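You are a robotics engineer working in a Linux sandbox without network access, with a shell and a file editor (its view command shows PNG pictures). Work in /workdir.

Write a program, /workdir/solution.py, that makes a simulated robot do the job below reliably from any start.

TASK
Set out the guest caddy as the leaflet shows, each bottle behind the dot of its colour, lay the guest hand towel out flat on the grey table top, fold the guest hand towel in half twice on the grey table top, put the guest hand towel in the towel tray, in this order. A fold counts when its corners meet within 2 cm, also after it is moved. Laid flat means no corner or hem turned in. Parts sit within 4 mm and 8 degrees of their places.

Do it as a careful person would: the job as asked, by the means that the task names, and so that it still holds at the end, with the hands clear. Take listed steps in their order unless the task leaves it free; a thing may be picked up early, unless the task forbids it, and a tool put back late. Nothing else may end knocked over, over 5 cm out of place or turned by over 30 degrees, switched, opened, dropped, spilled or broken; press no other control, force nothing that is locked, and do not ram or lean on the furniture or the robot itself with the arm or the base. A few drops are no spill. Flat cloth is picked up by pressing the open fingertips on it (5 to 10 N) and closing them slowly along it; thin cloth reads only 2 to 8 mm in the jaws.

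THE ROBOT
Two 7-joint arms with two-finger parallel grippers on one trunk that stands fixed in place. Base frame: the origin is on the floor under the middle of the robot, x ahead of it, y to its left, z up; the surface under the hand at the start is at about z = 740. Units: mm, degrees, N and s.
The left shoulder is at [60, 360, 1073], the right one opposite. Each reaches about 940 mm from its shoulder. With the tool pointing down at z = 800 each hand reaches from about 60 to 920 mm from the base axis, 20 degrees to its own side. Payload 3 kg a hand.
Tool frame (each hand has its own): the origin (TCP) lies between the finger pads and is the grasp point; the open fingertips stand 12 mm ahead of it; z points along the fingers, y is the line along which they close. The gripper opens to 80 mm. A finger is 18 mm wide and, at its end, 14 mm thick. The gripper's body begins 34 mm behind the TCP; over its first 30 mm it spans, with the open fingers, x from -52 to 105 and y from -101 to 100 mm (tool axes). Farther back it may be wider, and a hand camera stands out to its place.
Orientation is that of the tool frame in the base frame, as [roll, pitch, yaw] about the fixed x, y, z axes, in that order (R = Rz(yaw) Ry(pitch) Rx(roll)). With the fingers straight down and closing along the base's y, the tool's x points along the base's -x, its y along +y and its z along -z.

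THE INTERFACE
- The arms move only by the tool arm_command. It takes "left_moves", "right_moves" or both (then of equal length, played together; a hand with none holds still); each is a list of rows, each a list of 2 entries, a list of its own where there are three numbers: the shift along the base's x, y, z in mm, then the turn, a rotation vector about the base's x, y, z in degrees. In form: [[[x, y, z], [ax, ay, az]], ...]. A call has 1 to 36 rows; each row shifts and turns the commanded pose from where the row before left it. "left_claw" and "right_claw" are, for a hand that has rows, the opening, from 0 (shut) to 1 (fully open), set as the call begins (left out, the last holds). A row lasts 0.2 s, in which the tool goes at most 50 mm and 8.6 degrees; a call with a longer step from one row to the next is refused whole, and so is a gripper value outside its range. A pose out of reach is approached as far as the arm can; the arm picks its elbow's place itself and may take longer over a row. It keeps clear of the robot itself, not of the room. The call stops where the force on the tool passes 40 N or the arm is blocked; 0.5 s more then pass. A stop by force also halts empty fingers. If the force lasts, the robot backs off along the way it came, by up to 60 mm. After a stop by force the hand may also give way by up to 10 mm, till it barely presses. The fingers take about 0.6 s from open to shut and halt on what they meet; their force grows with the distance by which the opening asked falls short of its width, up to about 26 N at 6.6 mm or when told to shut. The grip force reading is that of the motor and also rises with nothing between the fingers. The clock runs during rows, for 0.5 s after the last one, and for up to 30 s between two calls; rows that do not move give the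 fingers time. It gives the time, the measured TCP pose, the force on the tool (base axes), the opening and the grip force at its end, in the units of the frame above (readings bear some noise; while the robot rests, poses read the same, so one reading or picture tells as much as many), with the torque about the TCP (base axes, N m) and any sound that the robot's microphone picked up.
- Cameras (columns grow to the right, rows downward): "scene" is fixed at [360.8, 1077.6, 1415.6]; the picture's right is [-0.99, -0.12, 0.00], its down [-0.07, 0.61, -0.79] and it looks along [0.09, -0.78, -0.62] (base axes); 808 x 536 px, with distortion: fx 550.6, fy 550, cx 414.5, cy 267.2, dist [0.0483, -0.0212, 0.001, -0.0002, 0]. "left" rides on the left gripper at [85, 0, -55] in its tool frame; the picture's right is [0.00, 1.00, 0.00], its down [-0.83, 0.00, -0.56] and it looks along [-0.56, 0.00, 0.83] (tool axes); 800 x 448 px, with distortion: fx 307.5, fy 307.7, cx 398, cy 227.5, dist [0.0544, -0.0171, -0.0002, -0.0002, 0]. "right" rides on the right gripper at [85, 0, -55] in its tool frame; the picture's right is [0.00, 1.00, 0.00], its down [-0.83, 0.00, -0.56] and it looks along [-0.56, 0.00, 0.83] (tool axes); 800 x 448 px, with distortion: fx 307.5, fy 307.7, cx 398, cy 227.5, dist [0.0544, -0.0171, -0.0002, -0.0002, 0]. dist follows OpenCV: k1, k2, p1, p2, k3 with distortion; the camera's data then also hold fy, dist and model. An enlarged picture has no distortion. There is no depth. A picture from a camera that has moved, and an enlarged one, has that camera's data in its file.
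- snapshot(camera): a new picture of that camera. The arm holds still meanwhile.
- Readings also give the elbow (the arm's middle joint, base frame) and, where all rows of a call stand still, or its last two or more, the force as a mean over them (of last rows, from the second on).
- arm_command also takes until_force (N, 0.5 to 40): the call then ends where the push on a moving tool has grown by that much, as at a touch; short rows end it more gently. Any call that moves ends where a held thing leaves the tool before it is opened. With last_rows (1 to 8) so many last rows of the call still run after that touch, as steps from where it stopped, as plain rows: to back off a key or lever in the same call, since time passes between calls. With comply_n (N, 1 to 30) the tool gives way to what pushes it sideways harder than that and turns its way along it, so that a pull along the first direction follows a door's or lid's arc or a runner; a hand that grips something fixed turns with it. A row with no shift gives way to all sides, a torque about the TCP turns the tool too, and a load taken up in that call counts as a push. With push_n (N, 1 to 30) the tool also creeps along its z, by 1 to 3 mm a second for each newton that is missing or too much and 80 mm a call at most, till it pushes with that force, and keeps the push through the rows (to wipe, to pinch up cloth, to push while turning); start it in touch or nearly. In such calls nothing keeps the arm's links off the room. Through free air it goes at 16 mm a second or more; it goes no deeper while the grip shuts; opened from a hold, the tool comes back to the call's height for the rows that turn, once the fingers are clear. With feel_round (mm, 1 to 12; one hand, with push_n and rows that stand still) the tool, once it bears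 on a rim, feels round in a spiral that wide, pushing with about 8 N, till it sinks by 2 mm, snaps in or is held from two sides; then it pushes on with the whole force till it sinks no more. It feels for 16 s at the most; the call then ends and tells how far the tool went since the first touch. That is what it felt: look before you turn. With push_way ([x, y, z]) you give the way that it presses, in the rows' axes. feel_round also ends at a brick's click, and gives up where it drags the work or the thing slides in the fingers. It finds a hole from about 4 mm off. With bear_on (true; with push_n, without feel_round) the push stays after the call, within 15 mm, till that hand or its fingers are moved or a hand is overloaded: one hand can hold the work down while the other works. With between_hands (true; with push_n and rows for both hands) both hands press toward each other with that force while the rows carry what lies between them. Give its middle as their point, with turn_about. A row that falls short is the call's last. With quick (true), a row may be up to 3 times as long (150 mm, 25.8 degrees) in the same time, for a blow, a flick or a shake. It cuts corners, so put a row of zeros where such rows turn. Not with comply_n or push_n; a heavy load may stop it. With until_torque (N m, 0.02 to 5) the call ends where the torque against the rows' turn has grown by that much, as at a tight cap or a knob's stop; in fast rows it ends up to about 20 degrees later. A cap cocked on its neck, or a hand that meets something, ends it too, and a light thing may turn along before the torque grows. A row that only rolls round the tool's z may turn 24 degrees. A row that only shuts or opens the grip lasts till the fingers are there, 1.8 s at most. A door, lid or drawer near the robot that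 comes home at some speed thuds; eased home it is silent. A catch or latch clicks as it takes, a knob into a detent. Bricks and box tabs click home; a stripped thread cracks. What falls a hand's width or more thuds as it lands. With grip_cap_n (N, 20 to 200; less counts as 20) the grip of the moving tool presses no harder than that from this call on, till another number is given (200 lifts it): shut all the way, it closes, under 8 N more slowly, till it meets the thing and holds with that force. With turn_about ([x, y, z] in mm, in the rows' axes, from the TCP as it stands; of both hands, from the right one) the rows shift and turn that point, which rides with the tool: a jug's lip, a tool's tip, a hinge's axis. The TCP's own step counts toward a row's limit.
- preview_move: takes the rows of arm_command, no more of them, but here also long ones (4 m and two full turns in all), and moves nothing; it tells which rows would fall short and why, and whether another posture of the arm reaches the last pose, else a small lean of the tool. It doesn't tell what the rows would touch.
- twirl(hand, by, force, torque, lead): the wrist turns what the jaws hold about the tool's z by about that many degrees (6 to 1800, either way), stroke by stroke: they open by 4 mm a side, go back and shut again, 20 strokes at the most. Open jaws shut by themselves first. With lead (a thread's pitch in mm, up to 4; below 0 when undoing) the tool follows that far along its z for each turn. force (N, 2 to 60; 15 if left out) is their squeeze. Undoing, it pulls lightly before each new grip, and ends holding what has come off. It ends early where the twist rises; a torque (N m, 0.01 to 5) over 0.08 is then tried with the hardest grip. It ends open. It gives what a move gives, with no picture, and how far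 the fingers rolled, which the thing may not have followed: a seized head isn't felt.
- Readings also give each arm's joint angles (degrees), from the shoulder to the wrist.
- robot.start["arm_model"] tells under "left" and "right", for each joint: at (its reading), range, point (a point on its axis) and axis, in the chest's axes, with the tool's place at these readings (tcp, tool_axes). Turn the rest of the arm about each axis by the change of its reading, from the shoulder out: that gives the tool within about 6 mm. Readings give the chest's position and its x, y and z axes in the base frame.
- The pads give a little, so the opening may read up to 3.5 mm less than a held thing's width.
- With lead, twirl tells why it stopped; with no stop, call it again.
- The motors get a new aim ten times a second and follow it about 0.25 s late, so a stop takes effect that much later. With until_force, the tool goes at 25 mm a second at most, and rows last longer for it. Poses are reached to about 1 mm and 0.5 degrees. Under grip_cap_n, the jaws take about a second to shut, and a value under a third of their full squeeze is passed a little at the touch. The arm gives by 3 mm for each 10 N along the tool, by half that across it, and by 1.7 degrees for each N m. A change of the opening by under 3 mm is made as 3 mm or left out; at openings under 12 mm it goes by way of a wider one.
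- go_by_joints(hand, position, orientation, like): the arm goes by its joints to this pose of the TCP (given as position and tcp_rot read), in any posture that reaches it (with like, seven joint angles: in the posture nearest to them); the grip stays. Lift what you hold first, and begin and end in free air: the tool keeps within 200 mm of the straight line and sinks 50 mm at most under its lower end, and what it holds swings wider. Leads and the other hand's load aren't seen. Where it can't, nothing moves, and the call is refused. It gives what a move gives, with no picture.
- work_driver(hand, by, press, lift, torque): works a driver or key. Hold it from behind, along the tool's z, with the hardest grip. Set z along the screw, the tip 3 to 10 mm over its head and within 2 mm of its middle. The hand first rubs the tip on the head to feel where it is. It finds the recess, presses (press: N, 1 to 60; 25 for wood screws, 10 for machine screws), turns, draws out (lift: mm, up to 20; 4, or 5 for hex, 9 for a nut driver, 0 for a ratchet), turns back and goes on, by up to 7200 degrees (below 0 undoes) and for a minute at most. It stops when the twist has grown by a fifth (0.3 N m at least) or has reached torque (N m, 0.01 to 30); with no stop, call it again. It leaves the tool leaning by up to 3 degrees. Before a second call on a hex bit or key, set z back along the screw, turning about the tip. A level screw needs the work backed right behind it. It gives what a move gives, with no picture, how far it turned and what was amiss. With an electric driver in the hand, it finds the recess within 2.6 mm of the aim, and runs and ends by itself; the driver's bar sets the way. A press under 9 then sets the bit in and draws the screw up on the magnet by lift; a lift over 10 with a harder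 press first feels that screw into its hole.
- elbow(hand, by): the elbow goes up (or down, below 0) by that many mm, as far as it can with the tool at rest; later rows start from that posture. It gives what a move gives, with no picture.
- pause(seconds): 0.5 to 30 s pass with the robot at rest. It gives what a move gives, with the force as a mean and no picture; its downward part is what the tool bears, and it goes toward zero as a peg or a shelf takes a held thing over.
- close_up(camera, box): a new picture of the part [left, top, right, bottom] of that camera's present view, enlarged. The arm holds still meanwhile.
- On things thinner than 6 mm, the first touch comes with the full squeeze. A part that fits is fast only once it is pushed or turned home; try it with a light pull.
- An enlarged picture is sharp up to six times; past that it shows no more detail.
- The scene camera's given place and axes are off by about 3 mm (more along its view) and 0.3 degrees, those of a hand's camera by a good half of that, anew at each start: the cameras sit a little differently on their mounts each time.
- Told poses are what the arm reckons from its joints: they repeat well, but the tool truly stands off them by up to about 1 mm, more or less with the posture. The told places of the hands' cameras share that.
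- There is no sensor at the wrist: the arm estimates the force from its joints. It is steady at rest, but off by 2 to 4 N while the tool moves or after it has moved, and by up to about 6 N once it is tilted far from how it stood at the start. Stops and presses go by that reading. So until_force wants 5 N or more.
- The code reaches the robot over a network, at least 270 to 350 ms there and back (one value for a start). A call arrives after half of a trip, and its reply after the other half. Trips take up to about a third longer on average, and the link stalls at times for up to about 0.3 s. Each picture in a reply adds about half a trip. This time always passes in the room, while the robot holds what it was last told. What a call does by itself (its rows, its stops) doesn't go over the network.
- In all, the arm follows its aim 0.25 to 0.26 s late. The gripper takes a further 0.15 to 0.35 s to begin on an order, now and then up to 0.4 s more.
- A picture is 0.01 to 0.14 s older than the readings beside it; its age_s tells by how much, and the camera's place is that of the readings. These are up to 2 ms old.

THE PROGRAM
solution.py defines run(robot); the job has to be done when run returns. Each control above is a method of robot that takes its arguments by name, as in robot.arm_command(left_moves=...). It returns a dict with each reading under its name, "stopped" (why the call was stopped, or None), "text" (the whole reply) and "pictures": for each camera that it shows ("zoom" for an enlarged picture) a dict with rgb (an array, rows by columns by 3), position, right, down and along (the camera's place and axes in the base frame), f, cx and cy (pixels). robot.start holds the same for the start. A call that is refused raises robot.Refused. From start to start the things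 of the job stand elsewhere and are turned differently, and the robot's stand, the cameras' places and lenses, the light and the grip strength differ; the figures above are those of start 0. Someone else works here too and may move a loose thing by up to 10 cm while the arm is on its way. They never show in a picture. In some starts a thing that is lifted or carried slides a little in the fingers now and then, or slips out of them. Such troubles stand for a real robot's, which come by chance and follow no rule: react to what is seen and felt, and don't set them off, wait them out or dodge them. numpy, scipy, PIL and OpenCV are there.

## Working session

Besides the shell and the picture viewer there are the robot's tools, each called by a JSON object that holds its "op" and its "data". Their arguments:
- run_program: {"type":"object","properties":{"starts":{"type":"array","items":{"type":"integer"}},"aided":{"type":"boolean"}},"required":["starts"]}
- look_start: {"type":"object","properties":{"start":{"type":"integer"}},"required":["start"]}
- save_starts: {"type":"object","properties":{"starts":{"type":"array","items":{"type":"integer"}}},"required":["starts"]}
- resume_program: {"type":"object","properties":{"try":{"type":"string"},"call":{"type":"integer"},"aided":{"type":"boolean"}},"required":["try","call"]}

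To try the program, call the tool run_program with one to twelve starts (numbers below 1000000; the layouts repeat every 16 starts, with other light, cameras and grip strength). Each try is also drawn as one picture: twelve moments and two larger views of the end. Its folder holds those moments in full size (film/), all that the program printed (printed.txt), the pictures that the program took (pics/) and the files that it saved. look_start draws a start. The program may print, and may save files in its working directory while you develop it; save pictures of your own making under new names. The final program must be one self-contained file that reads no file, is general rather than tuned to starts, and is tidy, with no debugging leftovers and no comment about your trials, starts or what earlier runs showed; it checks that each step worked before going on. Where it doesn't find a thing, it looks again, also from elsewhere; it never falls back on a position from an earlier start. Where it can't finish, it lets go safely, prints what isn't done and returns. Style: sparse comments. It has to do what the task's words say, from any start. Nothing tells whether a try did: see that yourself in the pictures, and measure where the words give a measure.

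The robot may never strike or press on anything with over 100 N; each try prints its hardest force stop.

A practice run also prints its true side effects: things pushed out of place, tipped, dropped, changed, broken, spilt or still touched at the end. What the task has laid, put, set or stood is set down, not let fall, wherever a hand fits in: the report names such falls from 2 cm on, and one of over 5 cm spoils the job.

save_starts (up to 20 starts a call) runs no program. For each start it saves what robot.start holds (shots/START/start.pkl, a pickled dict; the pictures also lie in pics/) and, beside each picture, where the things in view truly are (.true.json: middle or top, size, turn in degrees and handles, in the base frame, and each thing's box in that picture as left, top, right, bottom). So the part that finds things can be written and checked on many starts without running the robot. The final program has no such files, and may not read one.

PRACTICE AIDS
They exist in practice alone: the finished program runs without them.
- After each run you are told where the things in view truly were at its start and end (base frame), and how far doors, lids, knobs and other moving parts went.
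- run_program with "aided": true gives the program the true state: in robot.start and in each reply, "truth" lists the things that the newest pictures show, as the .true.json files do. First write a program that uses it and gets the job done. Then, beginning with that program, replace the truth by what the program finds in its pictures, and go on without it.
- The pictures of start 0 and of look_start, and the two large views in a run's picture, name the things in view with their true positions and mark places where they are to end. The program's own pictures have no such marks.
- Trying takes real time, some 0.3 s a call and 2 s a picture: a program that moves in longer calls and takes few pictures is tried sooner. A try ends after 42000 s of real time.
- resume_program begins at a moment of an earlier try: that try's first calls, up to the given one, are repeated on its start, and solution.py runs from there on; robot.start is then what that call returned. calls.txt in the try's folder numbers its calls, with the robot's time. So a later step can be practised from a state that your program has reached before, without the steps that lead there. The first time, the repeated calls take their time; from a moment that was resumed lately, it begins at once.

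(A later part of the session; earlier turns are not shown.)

```bash
cd /workdir; cat src/e_caddy.py
```

```text
# ---------------------------------------------------------------- the caddy

Plan = namedtuple("Plan", "cost hand pick place start goal")
HOVER, CARRY = 70.0, 125.0
NUDGES = [(0, 0), (0, 0), (0, 1), (0, -1), (1, 0.4), (-1, -0.4), (1, -0.8), (-1, 0.8)]
OUTLOOKS = [(-100, 0), (-60, -190), (-60, 190), (-220, 0), (-60, 450)]


class Caddy:
    def __init__(self, bench):
        self.bench, self.arms, self.eyes, self.parts = bench, bench.arms, bench.eyes, bench.parts
        self.brush, self.dish, self.soap = self.parts[4:]

    def read_dots(self, view):
        hues = view.hue[view.index(view.pixels(carry(self.bench.caddy, DOTS)))]
        order = min(itertools.permutations(range(3)),
                    key=lambda order: sum(abs(wrap(hues[i] - COLOURS[c][0])) for i, c in zip(order, BOTTLE_COLOURS)))
        for part, i in zip(self.parts, order):
            part.seat = vec(BOTTLE_HOLE_X, DOTS[i][1], CADDY_FLOOR)

    def seat(self, part):
        return self.bench.caddy @ rigid(np.eye(3), part.seat)

    # ---- seeing

    def taller(self, part):
        top = part.block(part.frame).top
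        return [body for p in self.parts if p.frame is not None and p.block(p.frame).top > top + 12 for body in p.bodies()]

    def in_the_open(self, part, frame):
        """True if nothing but the table is known to be there for it to rest on."""
        return all(block.beside(carry(frame, part.outline())[:, :2]).min() > 5 for block in self.obstacles(part))

    def leeway(self, part, frame):
        return part.freedoms(frame, 8) if self.in_the_open(part, frame) else part.leeway(frame)

    def refit(self, part, view, close=False):
        view = view.without(self.taller(part))
        frame, score = fit(part.shape, part.frame, [view], part.freedoms(part.frame, 8), part.middle())
        if close and part.strayed and score < 0.5:
            guesses = [frame] + [frame @ rigid(turn(y=180), (0, 0, part.height))] * (part.round and not stands(frame))
            frame, score = max((fit(part.shape, guess, [view], self.leeway(part, guess), part.middle()) for guess in guesses),
                               key=lambda found: found[1])
        good = score > 0.38 and (part.shape.matches(view, frame) > 0.5 or close and score > 0.45)
        part.frame, part.strayed = frame if good else None, part.strayed or not good
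        return good

    def likely_spots(self):
        middle = self.bench.caddy[:2, 3]
        spots = lattice(((self.bench.edge or 150) - 30, middle[0] + 130), (middle[1] - 350, middle[1] + 620), step=4)
        if self.bench.leaflet is None:
            return spots
        local = carry(np.linalg.inv(self.bench.leaflet), at_height(spots, TABLE))
        return spots[(local[:, 0] < 0) | (np.abs(local[:, 1]) > 260)]

    def detect(self, part, view):
        """Finds a part that is still as it was laid ready."""
        z, rotations = part.rests[-1 if part is self.brush else 0]
        found = search(part.shape, [view], self.likely_spots(), z, rotations, part.freedoms(rotations[0], 8)[:3])
        part.frame = next((frame for score, colour, frame in found if score > 0.45 and colour > 0.6), None)

    def recover(self, part, views):
        """Finds a part that may have fallen onto anything; that takes two views."""
        spots, best = self.likely_spots(), (0.3, None)
        colours = [probes[0][0] for probes in (part.shape.probes, part.shape.fallen)]
        shown = np.any([views[0].shows(colour, at_height(spots, TABLE + 30)) for colour in colours], 0)
        spots = spots[cKDTree(spots[shown]).query(spots, distance_upper_bound=part.height + 30)[0] < math.inf]
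        for lift, (z, rotations) in itertools.product((0, 10, 30), part.rests):
            for *_, frame in search(part.shape, views, spots, z + lift, rotations, on_table(6, 5), 0.6, 2):
                floating = self.in_the_open(part, frame) and carry(frame, part.outline())[:, 2].min() > TABLE + 4
                for about, roll in itertools.product((0, 180), (0, -100, 100)) if part is self.brush else [(0, 0)]:
                    rolled = frame @ rigid(turn(y=about) @ turn(z=roll), (0, 0, part.height * about / 180))
                    middle = carry(rolled, (0, 0, part.height / 2))
                    rolled, score = fit(part.shape, rolled, views, self.leeway(part, rolled), middle)
                    rating = score - 0.2 * floating
                    if score > 0.45 and rating > best[0] and min(part.shape.matches(view, rolled) for view in views) > 0.35:
                        best = rating, rolled
            if best[0] > 0.66 and self.in_the_open(part, best[1]):
                break
        part.frame = best[1]
        if part.frame is not None:
            part.frame[2, 3] += max(0, TABLE - carry(part.frame, part.outline())[:, 2].min())

    def note_rest(self):
        frame = self.brush.frame
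        if frame is not None and not stands(frame) and abs(frame[2, 3] - 757) < 3 and frame[2, 1] > 0.8:
            self.bench.rest = [Block(carry(frame, (0, 0, z)), TABLE + top, (half, 16), heading(frame[:, 2]))
                               for z, top, half in ((60, 6, 40), (27, 18, 7), (93, 18, 7))]

    def survey(self, wanted, view=None):
        """Brings the places of the loose parts up to date; looks from more places for the wanted one."""
        views = []
        for shift in OUTLOOKS:
            views.append(view or self.bench.look_at(self.bench.caddy[:2, 3] + shift))
            view, loose = None, [part for part in self.parts if not part.home]
            if len(views) == 1:
                self.bench.spot_caddy(views[0])
                self.bench.spot_cloth(views[0])
                for part in loose:
                    if part.frame is not None:
                        self.refit(part, views[0])
            for part in [part for part in loose if part.frame is None]:
                if not part.strayed:
                    self.detect(part, views[-1])
                for earlier in views[:-1]:
                    if part.frame is None and (part is wanted or part.strayed and len(views) == 2):
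                        self.recover(part, [earlier, views[-1]])
            if wanted.frame is not None and (len(views) > 1 or all(part.frame is not None for part in loose)):
                break
        self.note_rest()

    def is_home(self, part, view):
        self.bench.spot_caddy(view, part.bodies(self.seat(part)))
        seat = self.seat(part) @ upright((0, 0), -2 * (part is self.soap))
        freedoms, within = part.freedoms(seat, 4) + [slide((0, 0, 1), 2)], 4
        if part is self.dish:
            freedoms, within = on_table(3) + [slide((0, 0, 1), 3), pivot((1, 0, 0), 5), pivot((0, 1, 0), 8)], 6.5
        frame, score = fit(part.shape, seat, [view], freedoms, carry(seat, (0, 0, 8)))
        error = frame[:3, 3] - seat[:3, 3]
        part.home = score > 0.3 and norm(error[:2]) < within and abs(error[2]) < 5.5 and norm(frame[:2, 2]) < 0.06
        part.frame = seat if part.home else None
        return part.home

    def see_brush_in_hole(self, view):
        """It may lean there."""
        seat = self.seat(self.brush)
        about = carry(seat, (0, 0, 13))
        frame, _ = fit(BRUSH, seat, [view], [pivot(axis, 7) for axis in np.eye(3)[:2]], about)
        frame, score = fit_brush(view, frame, about)
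        return frame if score > 0.15 else None

    def still_home(self, part, view):
        frame, score = fit(part.shape, part.frame, [view.without(self.taller(part))], part.freedoms(part.frame, 4))
        return score > 0.2 and part.shape.matches(view, frame) > 0.25 and norm((frame - part.frame)[:2, 3]) < 7

    def look_over(self):
        """Notes the parts that no view shows in their places any more."""
        doubted = [part for part in self.parts if part.home and part is not self.brush
                   and not (part is self.dish and self.soap.home)]
        for shift in OUTLOOKS[:4]:
            if doubted:
                view = self.bench.look_at(self.bench.caddy[:2, 3] + shift, 400)
                self.bench.spot_caddy(view)
                doubted = [part for part in doubted if not self.still_home(part, view)]
        for part in doubted:
            part.frame, part.home, part.strayed = None, False, True
        if self.brush.home:
            self.right_brush(1.35)

    # ---- planning

    def holds(self, hand, part, frame, grip, gap, blocks):
        """(cost, pose, frame) for each way to hold the part there with this grip."""
        found = []
        for angle in part.turns:
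            turned = frame @ upright((0, 0), 0, angle)
            pose = pose_of(hand, turned @ grip)
            cost = strain(hand, pose) + strain(hand, moved(pose, z=HOVER)) + 0.05 * norm(pose[4:])
            if cost < math.inf and norm(pose[4:]) < 88:
                cost += crowding(pose, gap, blocks, [part.block(frame)])
                found.append((cost, pose, turned))
        return [hold for hold in found if hold[0] < math.inf]

    def options(self, part, start, goals, blocks):
        found = []
        for hand, (extra, grip) in itertools.product(HANDS, part.grips):
            picks = self.holds(hand, part, start, grip, part.spread, blocks)
            if not picks:
                continue
            places = [hold for goal in goals for hold in self.holds(hand, part, goal, grip, part.width + 9, blocks)]
            yaw = self.arms.pose(hand)[3]
            plans = [Plan(extra + first + second + 0.03 * abs(pick[3] - place[3]) + 0.02 * abs(pick[3] - yaw)
                          + 30 * (hand == "left"), hand, pick, place, start, goal)
                     for first, pick, _ in picks for second, place, goal in places]
            found += sorted(plans, key=lambda plan: plan.cost)[:3]
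        return sorted(found, key=lambda plan: plan.cost)

    def checked(self, plans):
        for plan in plans[:24]:
            hand, hover = plan.hand, moved(plan.pick, z=HOVER)
            self.bench.park(OTHER[hand])
            path = self.arms.route(hand, self.arms.pose(hand), hover, self.bench.headroom()) + [plan.pick]
            path += self.arms.route(hand, plan.pick, plan.place, max(plan.pick[2], plan.place[2]) + HOVER)
            if self.arms.can_follow({hand: path}):
                return plan
        return None

    def free_frames(self, part, seats, blocks):
        """Frames on the open table from which the part can be put into the caddy."""
        middle, edge = self.bench.caddy[:2, 3], self.bench.edge or 390
        spots = lattice((edge + 80, middle[0] + 60), (middle[1] - 260, middle[1] + 360), step=30)
        room = np.min([block.beside(spots) for block in blocks], 0)
        ease = np.minimum(room, 75) - 0.3 * np.abs(norm(spots - SHOULDER["right"][:2], axis=1) - 520).clip(130)
        frames, chosen = [], []
        for spot in spots[np.argsort(-ease)]:
            if len(chosen) < 6 and all(norm(spot - other) > 55 for other in chosen):
                chosen.append(spot)
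                if part is self.brush:
                    frames += [self.squared(part, rigid(lying(a), vec(spot - 84 * way(a), TABLE + 5.7)), part.frame)
                               for a in range(0, 360, 30)]
                else:
                    frames += [upright(spot, TABLE, a) for a in range(0, 180, 180 if part.round else 45)]
        rated = []
        for frame in frames:
            points = carry(frame, part.outline())
            clear = min(*(points[:, :2].min(0) - (edge + 40, middle[1] - 300)), *(block.distance(points) for block in blocks))
            tried = any(norm((frame - old)[:3, 3]) < 45 and frame[:3, 2] @ old[:3, 2] > 0.9 for old in part.dead_ends)
            plans = self.options(part, frame, seats, blocks) if clear > 10 and not tried else []
            rated += [(plans[0].cost - min(clear, 25), frame, plans[:2])] if plans else []
        return list(itertools.islice((frame for _, frame, plans in sorted(rated, key=cost_of)[:20] if self.checked(plans)), 8))

    def squared(self, part, frame, like):
        """The jaws roll a lying brush onto its back or its side, whichever is nearer."""
        if part is not self.brush or stands(frame):
            return frame
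        return frame @ upright((0, 0), 0, 90 * np.clip(round(roll_of(like) / 90), -1, 1) - roll_of(frame))

    def seats(self, part):
        """Sets of goals, the better first: the brush can still be turned once it stands in its hole."""
        turned = [self.seat(part) @ upright((0, 0), 0, yaw) for yaw in range(0, 360, 90)]
        if part is not self.brush:
            return [turned[:1]]
        return [turned] if abs(part.frame[2, 0]) > 0.7 else [turned[:1], turned]

    def obstacles(self, part):
        return self.bench.blocks(part) + [Heap(self.bench.cloth, TABLE + 20, 9)]

    def plan(self, part):
        """A plan, and whether it ends in the caddy or on a better spot of the table."""
        start, blocks = self.squared(part, part.frame, part.frame), self.obstacles(part)
        for seats in self.seats(part):
            if plan := self.checked(self.options(part, start, seats, blocks)):
                return plan, True
            part.dead_ends.append(start)
            if plan := self.checked(self.options(part, start, self.free_frames(part, seats, blocks), blocks)):
                return plan, False
        return None, False

    def carrying_height(self, part, hand, goal, held):
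        """As low as leaves room under the part and round the hand all the way."""
        start, blocks = self.arms.pose(hand), self.obstacles(part)
        for height in max(start[2], goal[2] + part.rim + 22) + np.arange(0, CARRY, 20):
            path = [pose for pose in self.arms.route(hand, moved(start, z=height - start[2]), goal, height)
                    if pose[2] >= height]
            path = np.vstack([np.linspace(a, b, 10) for a, b in zip([moved(start, z=height - start[2])] + path, path)])
            points = np.vstack([carry(frame_of(pose) @ held, part.outline()) for pose in path]) - (0, 0, 14)
            if (min(block.distance(points) for block in blocks) > 6
                    and all(crowding(pose, part.width, blocks) < 10 for pose in path)):
                break
        return height

    # ---- handling

    def grasp(self, part, hand, pose):
        arms = self.arms
        arms.move(hand, moved(pose, z=45), moved(pose, z=45), moved(pose, z=45), gap=part.spread)
        arms.move(hand, pose, step=8, until_force=10)
        if arms.pose(hand)[2] < pose[2] + 3:
            arms.settle(hand, pose)
            arms.hold([hand], gap=0, grip_cap_n=20)
            if self.holding(part, hand):
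                return True
        self.let_go(hand)
        return False

    def pick(self, part, plan):
        self.arms.travel(plan.hand, moved(plan.pick, z=HOVER), self.bench.headroom(), gap=80)
        if not self.refit(part, self.eyes.look(plan.hand), close=True):
            return False
        if part.frame[:3, 2] @ plan.start[:3, 2] < 0:
            return False
        shift = self.squared(part, part.frame, plan.start) @ np.linalg.inv(plan.start)
        part.frame, part.strayed = None, True
        return self.grasp(part, plan.hand, pose_of(plan.hand, shift @ frame_of(plan.pick)))

    def holding(self, part, hand):
        return 0.5 * part.width < self.arms.gap(hand) < part.width + 7

    def let_go(self, hand):
        self.arms.hold([hand], gap=max(self.arms.gap(hand), 0) + 9)
        pose = self.arms.pose(hand)
        if norm(pose[4:]) > 45:
            pose[:3] -= 32 * axes(pose)[:, 2]
        self.arms.move(hand, pose, moved(pose, z=85 - 0.5 * norm(pose[4:])), step=25)
        self.arms.hold([hand], gap=80)

    def gauge(self, part, hand, held, view):
        """The part's frame in the tool's, as this picture shows it; None if it doesn't."""
        tool = self.arms.frame(hand)
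        x, y, z = tool[:3, :3].T
        best = 0.22, None
        for slip, swing in ((0, 4), (0, 20), (12, 12), (22, 12))[:2 + 2 * (part.height > 50)]:
            freedoms = [slide(x, 4), slide(z, 7 if slip else 4), pivot(y, swing), slide(y, 1.5)]
            freedoms += [pivot(x, min(swing + 2, 8))] * (part in (self.dish, self.soap))
            frame, score = fit(part.shape, upright((0, 0), -slip) @ tool @ held, [view], freedoms, tool[:3, 3])
            if score > best[0] + 0.08:
                best = score, np.linalg.inv(tool) @ frame
            if score > 0.55:
                break
        return best[1]

    def gauge_brush(self, hand, held):
        """The held brush is seen end-on by its own hand's camera, so the other one looks at it."""
        arms, other = self.arms, OTHER[hand]
        shown = vec(540, 170 * SIDE[hand], 1040, -180 * SIDE[hand], 60, 0)
        if not arms.travel(hand, shown, 1020, step=40) and not self.holding(self.brush, hand):
            return None
        middle = carry(arms.frame(hand) @ held, (0, 0, 90))
        arms.travel(other, looking(middle, 370, 90 * SIDE[hand], 64), 1080)
        seen = self.gauge(self.brush, hand, held, self.eyes.look(other))
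        self.bench.park(other)
        if seen is None:
            return None
        slip = carry(held @ np.linalg.inv(seen), np.zeros(3))
        return rigid(seen[:3, :3], seen[:3, 3] + seen[:3, :3] @ held[:3, :3].T @ slip * (norm(slip) < 4.5))

    def aim(self, part, hand, held):
        """Looks at the held part and the caddy under it; gives the part's frame in the tool's."""
        view = self.eyes.look(hand)
        if part is not self.brush:
            held = self.gauge(part, hand, held, view)
        if held is not None:
            tool = self.arms.frame(hand)
            hidden = part.bodies(tool @ held)
            if part is self.brush:
                frame, score = fit(CADDY, self.bench.caddy, [view.without(hidden + self.bench.bodies())],
                                   [slide(vec(unit(tool[:2, 1]), 0), 4)])
                self.bench.caddy = frame if score > 0.3 else self.bench.caddy
            else:
                self.bench.spot_caddy(view, hidden)
        return held

    def lower(self, hand, pose, force=6):
        """Gives the height above the pose at which the hand came to a stop."""
        self.arms.move(hand, moved(pose, z=-2), step=4, until_force=force)
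        return self.arms.pose(hand)[2] - pose[2]

    def stir(self, hand, pose, rim):
        """Sinks in small circles, so that the part finds the way in by itself."""
        self.arms.move(hand, *[moved(pose, 1.7 * way(60 * k), rim + 2 - k / 5) for k in range(30)], until_force=9)

    def insert(self, part, plan, held):
        arms, hand = self.arms, plan.hand
        place = np.linalg.inv(self.bench.caddy) @ plan.goal
        if part is self.brush and not stands(plan.start):
            held = self.gauge_brush(hand, held)
        for attempt, nudge in enumerate([(0, 0)] * 2 + NUDGES):
            if held is not None and 0 < attempt < 4 and self.holding(part, hand):
                held = self.aim(part, hand, held)
            if held is None or not self.holding(part, hand):
                return False
            pose = pose_of(hand, self.bench.caddy @ place @ np.linalg.inv(held))
            pose = moved(pose, vec(nudge) * (1.0 if part is self.dish else 2.8))
            above = moved(pose, z=part.rim + (25, 14, 7)[min(attempt, 2)])
            if norm((arms.pose(hand) - pose)[:2]) > 15:
                height = self.carrying_height(part, hand, pose, held)
                if not arms.travel(hand, moved(pose, z=height - pose[2]), height, step=30) or attempt:
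                    continue
            if attempt == 0:
                continue
            arms.move(hand, moved(above, z=max(arms.pose(hand)[2] - above[2], 0)), above, above, step=30)
            arms.settle(hand, above)
            if attempt > 1:
                if part is self.dish:
                    self.stir(hand, pose, part.rim)
                short = self.lower(hand, pose)
                if 3 < short < part.rim - 6 or short > part.rim + 4:
                    short = self.lower(hand, pose, 9)
                if short < {self.soap: 6, self.dish: 3.5}.get(part, 9):
                    return True
                arms.move(hand, above)
        return False

    def set_down(self, part, hand, pose, held):
        self.arms.travel(hand, moved(pose, z=35), self.carrying_height(part, hand, moved(pose, z=20), held), step=30)
        self.lower(hand, pose, 8)

    def right_brush(self, lenience=1.0):
        """Looks at the brush in its hole from above, and sets it straight by its head where it needs that."""
        arms, brush = self.arms, self.brush
        hand = HANDS[int(self.seat(brush)[1, 3] < 60)]
        for tries in range(6):
            brush.frame = self.seat(brush)
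            hover = eased({hand: vec(carry(brush.frame, (0, 0, 226)), -90 * SIDE[hand], 0, 0)})[hand]
            self.bench.park(OTHER[hand])
            arms.travel(hand, hover, self.bench.headroom(), gap=80)
            view = self.eyes.look(hand)
            self.bench.spot_caddy(view)
            brush.frame, seat = self.see_brush_in_hole(view), self.seat(brush)
            brush.home, brush.strayed = brush.frame is not None, True
            if not brush.home:
                break
            off = max(norm(carry(brush.frame - seat, (0, 4, 84))[:2]) / 3.2, abs(heading(seat[:3, :3].T @ brush.frame[:3, 0])) / 7.5)
            if off < lenience + 0.05 * tries:
                break
            plan = tries < 5 and self.checked(self.options(brush, brush.frame, [seat], self.obstacles(brush)))
            if plan and arms.travel(plan.hand, moved(plan.pick, z=HOVER)) and self.grasp(brush, plan.hand, plan.pick):
                arms.move(plan.hand, moved(plan.pick, z=2), moved(plan.place, z=2), step=5)
                arms.settle(plan.hand, plan.place)
                self.let_go(plan.hand)

    def put_in(self, part):
        plan, direct = self.plan(part)
        if not plan or not self.pick(part, plan):
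            return plan is not None
        arms, hand = self.arms, plan.hand
        taken, held = arms.pose(hand), np.linalg.inv(frame_of(plan.place)) @ plan.goal
        arms.move(hand, moved(taken, z=25), step=12)
        done = direct and self.insert(part, plan, held)
        if not done and self.holding(part, hand):
            self.set_down(part, hand, taken if direct else plan.place, held)
        self.let_go(hand)
        if done and part is self.brush:
            self.right_brush()
        elif done and not self.is_home(part, self.eyes.look(hand)) and part is not self.dish:
            self.is_home(part, self.bench.look_at(self.seat(part)[:2, 3] - (30, 0), 340))
        return True

    def missing(self):
        return [part.name for part in self.parts if not part.home]

    def set_out(self, view=None):
        """Goes through the parts as long as that gets further; gives the names of those that aren't in place."""
        for _ in range(4):
            before = self.missing()
            for part in self.parts:
                for _ in range(8):
                    if part.home or part is self.soap and not self.dish.home:
                        break
                    self.survey(part, view)
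                    view = None
                    if part.frame is None or not self.put_in(part):
                        break
            if before and not self.missing():
                self.look_over()
            if self.missing() in (before, []):
                break
        return self.missing()
```

```bash
cd /workdir; sed -n 1,400p src/g_towel.py
```

```text
# ---------------------------------------------------------------- holding cloth

# The inner finger pins the cloth so deep from its edge. The outer one pushes the edge up against it, and by its height
# over the table takes that many of the layers. What ends up in the jaws falls flat again when they open.
Pinch = namedtuple("Pinch", "layers taken depth gap inner outer from_side in_jaws")
SINGLE = Pinch(1, 1, 34, 41, 3.6, 1.0, 18, 35)
DOUBLE = Pinch(2, 2, 56, 62, 7.2, 0.3, 15, 49)
PACKET = Pinch(4, 4, 66, 73, 14.4, -0.5, 0, 49)
TOP_LAYER = Pinch(2, 1, 48, 55, 9.0, 9.7, 28, 40)
TOP_CORNER = Pinch(4, 1, 44, 50, 18.4, 19.6, 20, 40)
TOP_HALF = Pinch(4, 2, 60, 67, 18.0, 14.5, 55, 49)
ARM_GIVE = 1.8
AHEAD = vec(1, 0)


def together(*steps):
    return {hand: [step[hand] for step in steps] for hand in steps[0]}


def raised(poses, z):
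    return {hand: moved(pose, z=z) for hand, pose in poses.items()}


def tips_of(pose):
    return carry(frame_of(pose), (0, 0, FINGERTIP))


def wrist_gap(poses):
    wrists, tips = (np.subtract(*[carry(frame_of(pose), (0, 0, z)) for pose in poses.values()]) for z in (-207, 0))
    return min(norm(wrists) - 30 * abs(tips[0]) / norm(tips), norm(tips) + 110)


def elbow_room(poses):
    """0 where two hands have room beside each other, infinite where they would meet."""
    gap = wrist_gap(poses) if len(poses) > 1 else math.inf
    return max(0, 256 - gap) if gap > 205 else math.inf


def eased(poses, line=None):
    """The same fingertips, with the hands leaning as far as their reach needs: along the line, if one is given."""
    choices = []
    for hand, pose in poses.items():
        tips, best = tips_of(pose), []
        sideways = left_of(way(pose[3]))
        for toward in (sideways, way(azimuth(hand, tips))) if line is None else (line,):
            options = [(angle, tips_at(tips[:2], tips[2], pose[3], pose[4:] + angle * toward)) for angle in range(-68, 69, 4)]
            best.append(min(((min(strain(hand, p), 100 + abs(stretch(hand, p) - 450)) + 0.35 * abs(angle)
                              + 20 * max(0, TABLE + 12 - p[2] - (PALM @ axes(p)[2]).min()), p)
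                             for angle, p in options), key=cost_of))
        choices.append(best)
    options = [(sum(cost for cost, _ in choice), dict(zip(poses, (pose for _, pose in choice))))
               for choice in itertools.product(*choices)]
    return min(options, key=lambda option: option[0] + min(elbow_room(option[1]), 200))[1]


def deeper(pinch, misses):
    more = min(4 * misses, 8, 80 - pinch.gap)
    return pinch._replace(depth=pinch.depth + more, gap=pinch.gap + more, in_jaws=pinch.in_jaws + 0.7 * more)


def facing(corners):
    """For each hand, the way along the hem toward the other."""
    return {hand: unit(corners[OTHER[hand]] - corners[hand]) for hand in corners}


def across(corners, toward):
    normal = left_of(facing(corners)["left"])
    return normal * np.sign(normal @ toward)


def midway(corners):
    return np.mean(list(corners.values()), 0)


def on_hem(hand, spot, along, inward, z, pitch=0.0, roll=0.0):
    """Fingers astride a line along the hem, with the camera outward."""
    return tips_at(spot, z, easy_yaw(hand, spot, heading(along)), pitch * along + roll * inward)


def slope_of(pinch):
    return (pinch.inner - pinch.outer) / (pinch.gap + 14)


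def pinching(hand, corner, along, inward, pinch, pitch):
    spot = corner + pinch.from_side * along + (pinch.depth - pinch.gap / 2) * inward
    z = TABLE + 0.3 + pinch.inner - slope_of(pinch) * pinch.gap / 2 + 0.157 * abs(pitch)
    return on_hem(hand, spot, along, inward, z, pitch, math.degrees(slope_of(pinch)))


def inward_of(pose, pinch):
    closing = left_of(way(pose[3]))
    return closing * np.sign(closing @ pose[4:] * slope_of(pinch))


def respaced(corners, span):
    """Corners so far apart; of two that lie one behind the other, the far one stays."""
    along, excess = facing(corners), norm(np.subtract(*corners.values())) - span
    return {hand: corner + along[hand] * excess * (1 + along[hand][0]) / 2 for hand, corner in corners.items()}


def abreast(hands, half, middle, z, onward=AHEAD):
    """Poses that hold a hem so high, square to the way onward."""
    return eased({hand: tips_at(middle + half * SIDE[hand] * left_of(onward), TABLE + z, heading(onward) - 90 * SIDE[hand])
                  for hand in hands})


def swing(start, goal):
    """Steps from one hold to another in which the hands turn round their middle, and rise early."""
    ends = [{hand: tips_of(pose) for hand, pose in poses.items()} for poses in (start, goal)]
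    steps = []
    for share in (0.25, 0.5, 0.75):
        step, middle = {}, np.average([midway(end) for end in ends], 0, (1 - share, share))
        for hand in start:
            first, last = (end[hand][:2] - midway(end)[:2] for end in ends)
            angle = heading(last) + (1 - share) * wrap(heading(first) - heading(last))
            xy = middle[:2] + np.interp(share, (0, 1), (norm(first), norm(last))) * way(angle)
            z = np.interp(math.sqrt(share), (0, 1), [end[hand][2] for end in ends])
            step[hand] = tips_at(xy, z, np.interp(share, (0, 1), (start[hand][3], goal[hand][3])))
        steps.append(eased(step))
    return steps + [goal]


def trailing(hands, half, origin, onward, length, spare=0):
    """Steps from where the towel hangs free to where its held hem lies at the origin, and the rest onward from it.
    The free end lands nearer by the spare length, which piles up under the hands."""
    path = np.array([(length + 44, length + 14)] * 5 + [(length + 4, length - 16), (0.815 * length, 0.85 * length),
                                                         (0.45 * length, 0.44 * length), (60, 48), (SINGLE.in_jaws, 10)])
    if spare:
        path = np.maximum(path - (spare, 0), (75, 45))
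    return [abreast(hands, half, origin + far * onward, z, onward) for far, z in path]


def clear_of(blocks, poses):
    """The same poses, raised as far as the hands need."""
    return next((higher for higher in (raised(poses, z) for z in range(0, 160, 12))
                 if all(crowding(pose, 30, blocks) < math.inf for pose in higher.values())), raised(poses, 160))


def pinch_room(pose, pinch, blocks, room=12.0):
    """The crowding of a pinch, which must not get a wall between its fingers."""
    return max(crowding(moved(pose, z=3), gap, blocks, room=room) for gap in (pinch.gap, pinch.gap - 22))


def level_quad(near, depth):
    return near + np.array([(depth, -0.5), (depth, 0.5), (0, 0.5), (0, -0.5)]) * (1, WIDTH)


# ---------------------------------------------------------------- the towel

Stroke = namedtuple("Stroke", "cost starts targets pitches picks drops")
FOLDED_LENGTH, FOLDED_WIDTH = 207.0, 153.0
SHAPES = ((LENGTH, WIDTH, 16), (FOLDED_LENGTH, WIDTH, 24), (FOLDED_LENGTH, FOLDED_WIDTH, 36))
TRAY_FLOOR, TRAY_ROOM = TABLE + 6, vec(138, 103)
# In the second fold the upper layer takes the shorter way round, so the first one sets it a little aside.
SET_ASIDE = 13.0
MEET, PATIENCE = 20.0, 1450.0


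class Towel:
    def __init__(self, bench):
        self.bench, self.arms, self.eyes = bench, bench.arms, bench.eyes
        self.note(bench.caddy[:2, 3] + (-70, 380))
        self.near = self.far = self.sideways = None
        self.misses = self.slides = self.idle = self.crosswise = 0
        self.hint, self.shunned = ([], 0), []
        self.least_area, self.set_aside, self.apart = 0.977, 0.0, {}

    def note(self, where, layers=1, hem_end=0.0):
        """Notes how the towel has been left."""
        self.where, self.layers, self.hem_end = where, layers, hem_end
        self.upper_hem, self.tries, self.lift = None, 0, 0.0

    # ---- seeing

    def look(self, layers=1):
        """The whole outline, from above."""
        best = None
        for distance, shift in ((560, 0), (560, 0), (620, 0), (620, 250), (620, -250)):
            view = self.bench.look_at(self.where + (-15, shift), distance - 50 * layers)
            self.bench.spot_tray([view])
            outline = Outline(view, layers)
            if outline.area:
                best, self.where = outline, outline.middle
                if outline.seen.mean() > (0.995 if distance < 600 else 0.9):
                    break
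        if best is None:
            raise GiveUp("the towel isn't found")
        return best

    def sight(self, corners, outward, layers, within):
        """Each hand's camera finds its corner anew; None if one doesn't."""
        along, found = facing(corners), {}
        for hand, corner in corners.items():
            outline = Outline(self.eyes.look(hand), layers)
            found[hand] = outline.square_corner(corner, heading(outward - along[hand]), within)
        return None if any(corner is None for corner in found.values()) else found

    # ---- planning

    def stroke(self, starts, targets, pinch, blocks):
        """The best lean of each hand along the hem for taking these corners to those."""
        onward, rated = unit(midway(targets) - midway(starts)), {}
        for hand in HANDS:
            along, ahead, rated[hand] = facing(starts)[hand], facing(targets)[hand], []
            for pitch in range(-30, 31, 6):
                poses = [pinching(hand, starts[hand], along, across(starts, onward), pinch, pitch),
                         on_hem(hand, targets[hand] + pinch.from_side * ahead - pinch.in_jaws * onward, ahead, onward,
                                TABLE + 6 + 12 * pinch.taken, pitch)]
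                cost = sum(strain(hand, pose) for pose in poses) + 0.3 * abs(pitch) + 0.4 * max(0, 24 * along[0] - pitch) * (along[0] > 0.7)
                if cost < math.inf:
                    rated[hand].append((cost + sum(crowding(moved(pose, z=2), pinch.gap, blocks) for pose in poses), pitch, *poses))
        options = [Stroke(math.inf, starts, targets, None, None, None)]
        for pair in itertools.product(*rated.values()):
            costs, pitches, picks, drops = (dict(zip(HANDS, values)) for values in zip(*pair))
            options.append(Stroke(sum(costs.values()) + elbow_room(picks), starts, targets, pitches, picks, drops))
        return min(options, key=cost_of)

    def first_strokes(self, quad, far, blocks):
        targets = {hand: far + (0, WIDTH / 2 * SIDE[hand]) for hand in HANDS}
        return [self.stroke({"left": quad[2], "right": quad[3]}, targets, SINGLE, blocks)]

    def second_strokes(self, quad, sideways, blocks):
        order = (0, 1) if sideways > 0 else (1, 0)
        return sorted((self.stroke(*({far: quad[a], OTHER[far]: quad[3 - a]} for a in order), DOUBLE, blocks)
                       for far in HANDS), key=cost_of)

    def choose_site(self):
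        """Where the near hem is to lie when the towel is spread, where the far one when it is folded,
        and toward which side the second fold goes."""
        blocks, edge, rated = self.bench.blocks(), self.bench.edge, []
        area = lattice((0, LENGTH), (-WIDTH / 2, WIDTH / 2), step=12)
        area = area[np.abs((area - (LENGTH / 2, 0)) / (LENGTH, WIDTH)).max(1) > 0.49]
        for near in lattice((edge + 12, edge + 132), self.bench.caddy[1, 3] + (270, 550), step=8):
            clear = np.array([block.beside(area + near).min() for block in blocks])
            folded = min(norm(near + (9, 135 * SIDE[hand]) - SHOULDER[hand][:2]) for hand in HANDS)
            far = max(norm(near + (LENGTH, 135 * SIDE[hand]) - SHOULDER[hand][:2]) for hand in HANDS)
            rated.append((np.sum((40 - clear).clip(0) ** 2) / 16 + max(0, edge + 34 - near[0]) ** 2 / 8
                          + max(0, 325 - folded) ** 2 / 25 + max(0, far - 790) ** 2 / 400
                          + sum(4 * max(0, 24 - norm(near - old)) for old in self.shunned), near))
        for _, self.near in sorted(rated, key=cost_of)[:40]:
            if self.first_strokes(level_quad(self.near, LENGTH), self.near + (280, 0), blocks)[0].cost < math.inf:
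                break
        rated = []
        for shift in lattice((200, 320), (-40, 40), step=40):
            far = self.near + shift
            clear = min(block.beside(area * (0.6, 1) + far - (FOLDED_LENGTH + 20, 0)).min() for block in blocks)
            cost = (self.first_strokes(level_quad(self.near, LENGTH), far, blocks)[0].cost + max(0, 45 - clear) ** 2 / 12
                    + 0.3 * abs(shift[1]) + 0.03 * abs(far[0] - 580))
            half = level_quad(far - (FOLDED_LENGTH, 0), FOLDED_LENGTH)
            rated += [(cost + stroke.cost - 4 * sideways, far, sideways, stroke)
                      for sideways in (1, -1) for stroke in self.second_strokes(half, sideways, blocks)]
        rated.sort(key=cost_of)
        _, self.far, self.sideways, _ = next((option for option in rated if option[0] < math.inf
                                              and self.approach(option[3].picks, option[3].drops)), rated[0])
        self.shunned.append(self.near)

    def grips(self, hand, corner, sense, pinch, blocks):
        """(cost, pose) for the ways to pinch the hem that leaves a corner anticlockwise (1) or clockwise (-1)."""
        hem, found = heading(corner.inward) - sense * corner.angle / 2, []
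        side = pinch.from_side + np.clip(pinch.depth / math.tan(math.radians(min(corner.angle, 90))), 0, 16)
        for skew, pitch in itertools.product((0, -14, 16, -26, 32), range(-36, 37, 6)):
            if pitch == -36 and found and min(map(cost_of, found)) < 15 + abs(skew):
                break
            along = way(hem - sense * skew)
            at = corner.at + (side - 0.5 * skew) * way(hem) - pinch.from_side * along
            pose = pinching(hand, at, along, sense * left_of(along), pinch, pitch)
            cost = strain(hand, pose) + 0.3 * abs(pitch) + abs(skew) if tips_of(pose)[0] > self.bench.edge + 8 else math.inf
            if cost < math.inf and (crowded := crowding(moved(pose, z=2), pinch.gap, blocks)) < 15:
                found.append((cost + crowded, pose))
        return found

    def hem_grips(self, first, second, pinch):
        """Poses of both hands for pinching the ends of a hem, the best first, then some with more room between them."""
        blocks, found = self.bench.blocks(), []
        for hand in HANDS:
            turning = wrap(heading((first.at - second.at) * SIDE[hand]) - 90)
            if abs(turning) > 135:
                continue
            untwisted = ([grip for grip in self.grips(h, *end, pinch, blocks) if abs(grip[1][3] + 90 * SIDE[h] - turning) < 120]
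                         for h, end in ((hand, (first, 1)), (OTHER[hand], (second, -1))))
            options = [(a + b + elbow_room({hand: p, OTHER[hand]: q}) + abs(turning) / 4, {hand: p, OTHER[hand]: q})
                       for (a, p), (b, q) in itertools.product(*untwisted)]
            while options:
                found.append(min(options, key=cost_of))
                options = [option for option in options if wrist_gap(option[1]) > wrist_gap(found[-1][1]) + 35]
        return [poses for cost, poses in sorted(found, key=cost_of)[:5] if cost < 170]

    def crosswise_site(self):
        """Where to lay a long hem so that both hands can then take the short one on the right."""
        for shift in sorted(lattice((20, 100), (50, 130), step=40), key=norm):
            near = self.near + shift
            if self.hem_grips(*hem_between(near + (0, -190), near + (WIDTH, -190)), SINGLE):
                return near
        return self.near + (60, 70)

    def plain_grip(self, outline, wanted):
        """A pose for pinching a pleat out of the cloth, well inside the outline and near the wanted spot."""
        blocks, rated = self.bench.blocks(), []
        spots = lattice(*zip(outline.points.min(0), outline.points.max(0)), step=15)
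        spots = sorted(spots, key=lambda spot: norm(spot - wanted) - 4 * min(outline.inside(spot), 40))
        tray = Block(self.bench.tray[:3, 3], TABLE + 35, (131, 96), heading(self.bench.tray[:, 0]))
        for rank, spot in enumerate(spots[:60]):
            in_tray = tray.beside(spot) < -40
            for hand, yaw in itertools.product(HANDS, (0, 45, 90, 135)):
                pose = tips_at(spot, TABLE + 6 + 32 * in_tray, easy_yaw(hand, spot, yaw, 180))
                pose = eased({hand: pose}, way(yaw))[hand]
                cost = strain(hand, pose) + 0.3 * norm(pose[4:]) + rank if spot[0] > self.bench.edge + 45 else math.inf
                if cost < math.inf:
                    rated.append((cost + crowding(pose, 60, blocks), {hand: pose}))
            if rated and min(rated, key=cost_of)[0] < rank + 15:
                break
        return next((poses for cost, poses in sorted(rated, key=cost_of)[:6] if cost < math.inf and self.hover(poses)), None)

    # ---- handling

    def approach(self, poses, *later):
        """Paths to over these poses, if the hands can go on from there through the later ones."""
        for aside in (set(HANDS) - set(poses), HANDS):
            for hand in aside:
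                self.bench.park(hand)
            paths = self.arms.routes(eased(raised(poses, 95)), self.bench.headroom())
            if self.arms.can_follow({hand: paths[hand] + [step[hand] for step in (poses, *later)] for hand in poses}):
                return paths
        return None

    def hover(self, poses, *later):
        paths = self.approach(poses, *later)
        return paths and self.arms.follow(paths, gap=80)

    def pinch(self, poses, pinch):
        arms, near = self.arms, raised(poses, 3 + 2.4 * pinch.layers)
        arms.follow(together(eased(raised(poses, 65)), *[raised(poses, 42)] * 3), gap=pinch.gap)
        arms.follow(together(near), 8, until_force=9)
        if all(arms.pose(hand)[2] < near[hand][2] + 8 for hand in poses):
            arms.follow(together(*[raised(poses, -ARM_GIVE)] * 2), 0.8 + 0.4 * pinch.layers, grip_cap_n=20)
            self.squeeze({hand: inward_of(pose, pinch) for hand, pose in poses.items()}, pinch)
        self.misses = 0 if self.holds(poses) else self.misses + 1
        return not self.misses or self.release(poses, pinch.gap)

    def squeeze(self, inward, pinch):
        """Closes by steps, while the hands follow so that the inner fingers stay where they are."""
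        gaps = (pinch.gap, 0.72 * pinch.gap, 0.46 * pinch.gap, 0)
        for wide, narrow, sink in zip(gaps, gaps[1:], (slope_of(pinch), slope_of(pinch) / 2, 0)):
            shift = (wide - max(narrow, 3 * pinch.taken)) / 4
            self.arms.command({hand: [[(shift * vec(way, -sink)).tolist(), [0, 0, 0]]] * 2 + [STILL]
                               for hand, way in inward.items()}, narrow)
        self.arms.command({hand: [[[0, 0, 5], [0, 0, 0]]] + [STILL] * 2 for hand in inward}, 0)

    def pleat(self, poses):
        """Feels down onto the cloth and pinches it."""
        self.arms.hold(poses, gap=60)
        low = {hand: moved(pose, z=TABLE + 2.5 - carry(frame_of(pose), fingers(60))[:, 2].min()) for hand, pose in poses.items()}
        self.arms.follow(together(low), 5, until_force=6)
        self.arms.hold(poses, 4, push_n=7)
        self.arms.hold(poses, 6, gap=0, push_n=7, grip_cap_n=20)
        return self.holds(poses) or self.release(poses)

    def holds(self, hands):
        return all(1.2 < self.arms.gap(hand) < 27 for hand in hands)

    def held(self, hands):
        return {hand: self.arms.pose(hand) for hand in hands}

    def carry(self, *steps, step=25):
        paths = together(*steps)
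        self.arms.follow(paths, step)
        return not self.arms.now["stopped"] and self.arms.lag(paths) < 25 and self.holds(paths)

    def release(self, hands, gap=50, shift=(0, 0)):
        rows = [STILL] * 3 + [[[*map(float, vec(shift) / 3), 0], [0, 0, 0]]] * (3 if any(shift) else 1)
        self.arms.command(dict.fromkeys(hands, rows), max(gap, *(self.arms.gap(hand) + 8 for hand in hands)))
        poses = self.held(hands)
        self.arms.follow(together(raised(poses, 25), eased(raised(poses, 100))), 20)
        return False

    def diagonal(self, hand):
        onward = unit(vec(LENGTH, 200))
        return trailing([hand], 0, self.near + (15, -100), onward, 440)

    def put_down(self):
        """After a slip, whatever is still held is trailed down toward the robot."""
        self.arms.hold(HANDS, 3)
        poses = self.held(hand for hand in HANDS if self.holds([hand]))
        if poses and midway(poses)[2] > TABLE + 70:
            if len(poses) == 1:
                (hand, pose), = poses.items()
                self.bench.park(OTHER[hand])
                steps = [step for step in self.diagonal(hand)[4:] if step[hand][2] < pose[2] + 30]
            else:
                shift = self.near + (150, 0) - midway(poses)[:2]
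                steps = [eased({hand: moved(pose, shift, TABLE + 40 - pose[2]) for hand, pose in poses.items()})]
            self.carry(*[clear_of(self.bench.blocks(), step) for step in steps])
        self.note(self.near + (180, 0), 4 if self.layers == 4 else 1, self.hem_end)
        return self.release(poses or HANDS)

    def draw_taut(self, half):
        """Parts the hands till the hem between them pulls; gives half their distance."""
        self.arms.follow(together(abreast(HANDS, 190, self.near + (150, 0), 280)), 2, until_force=6)
```

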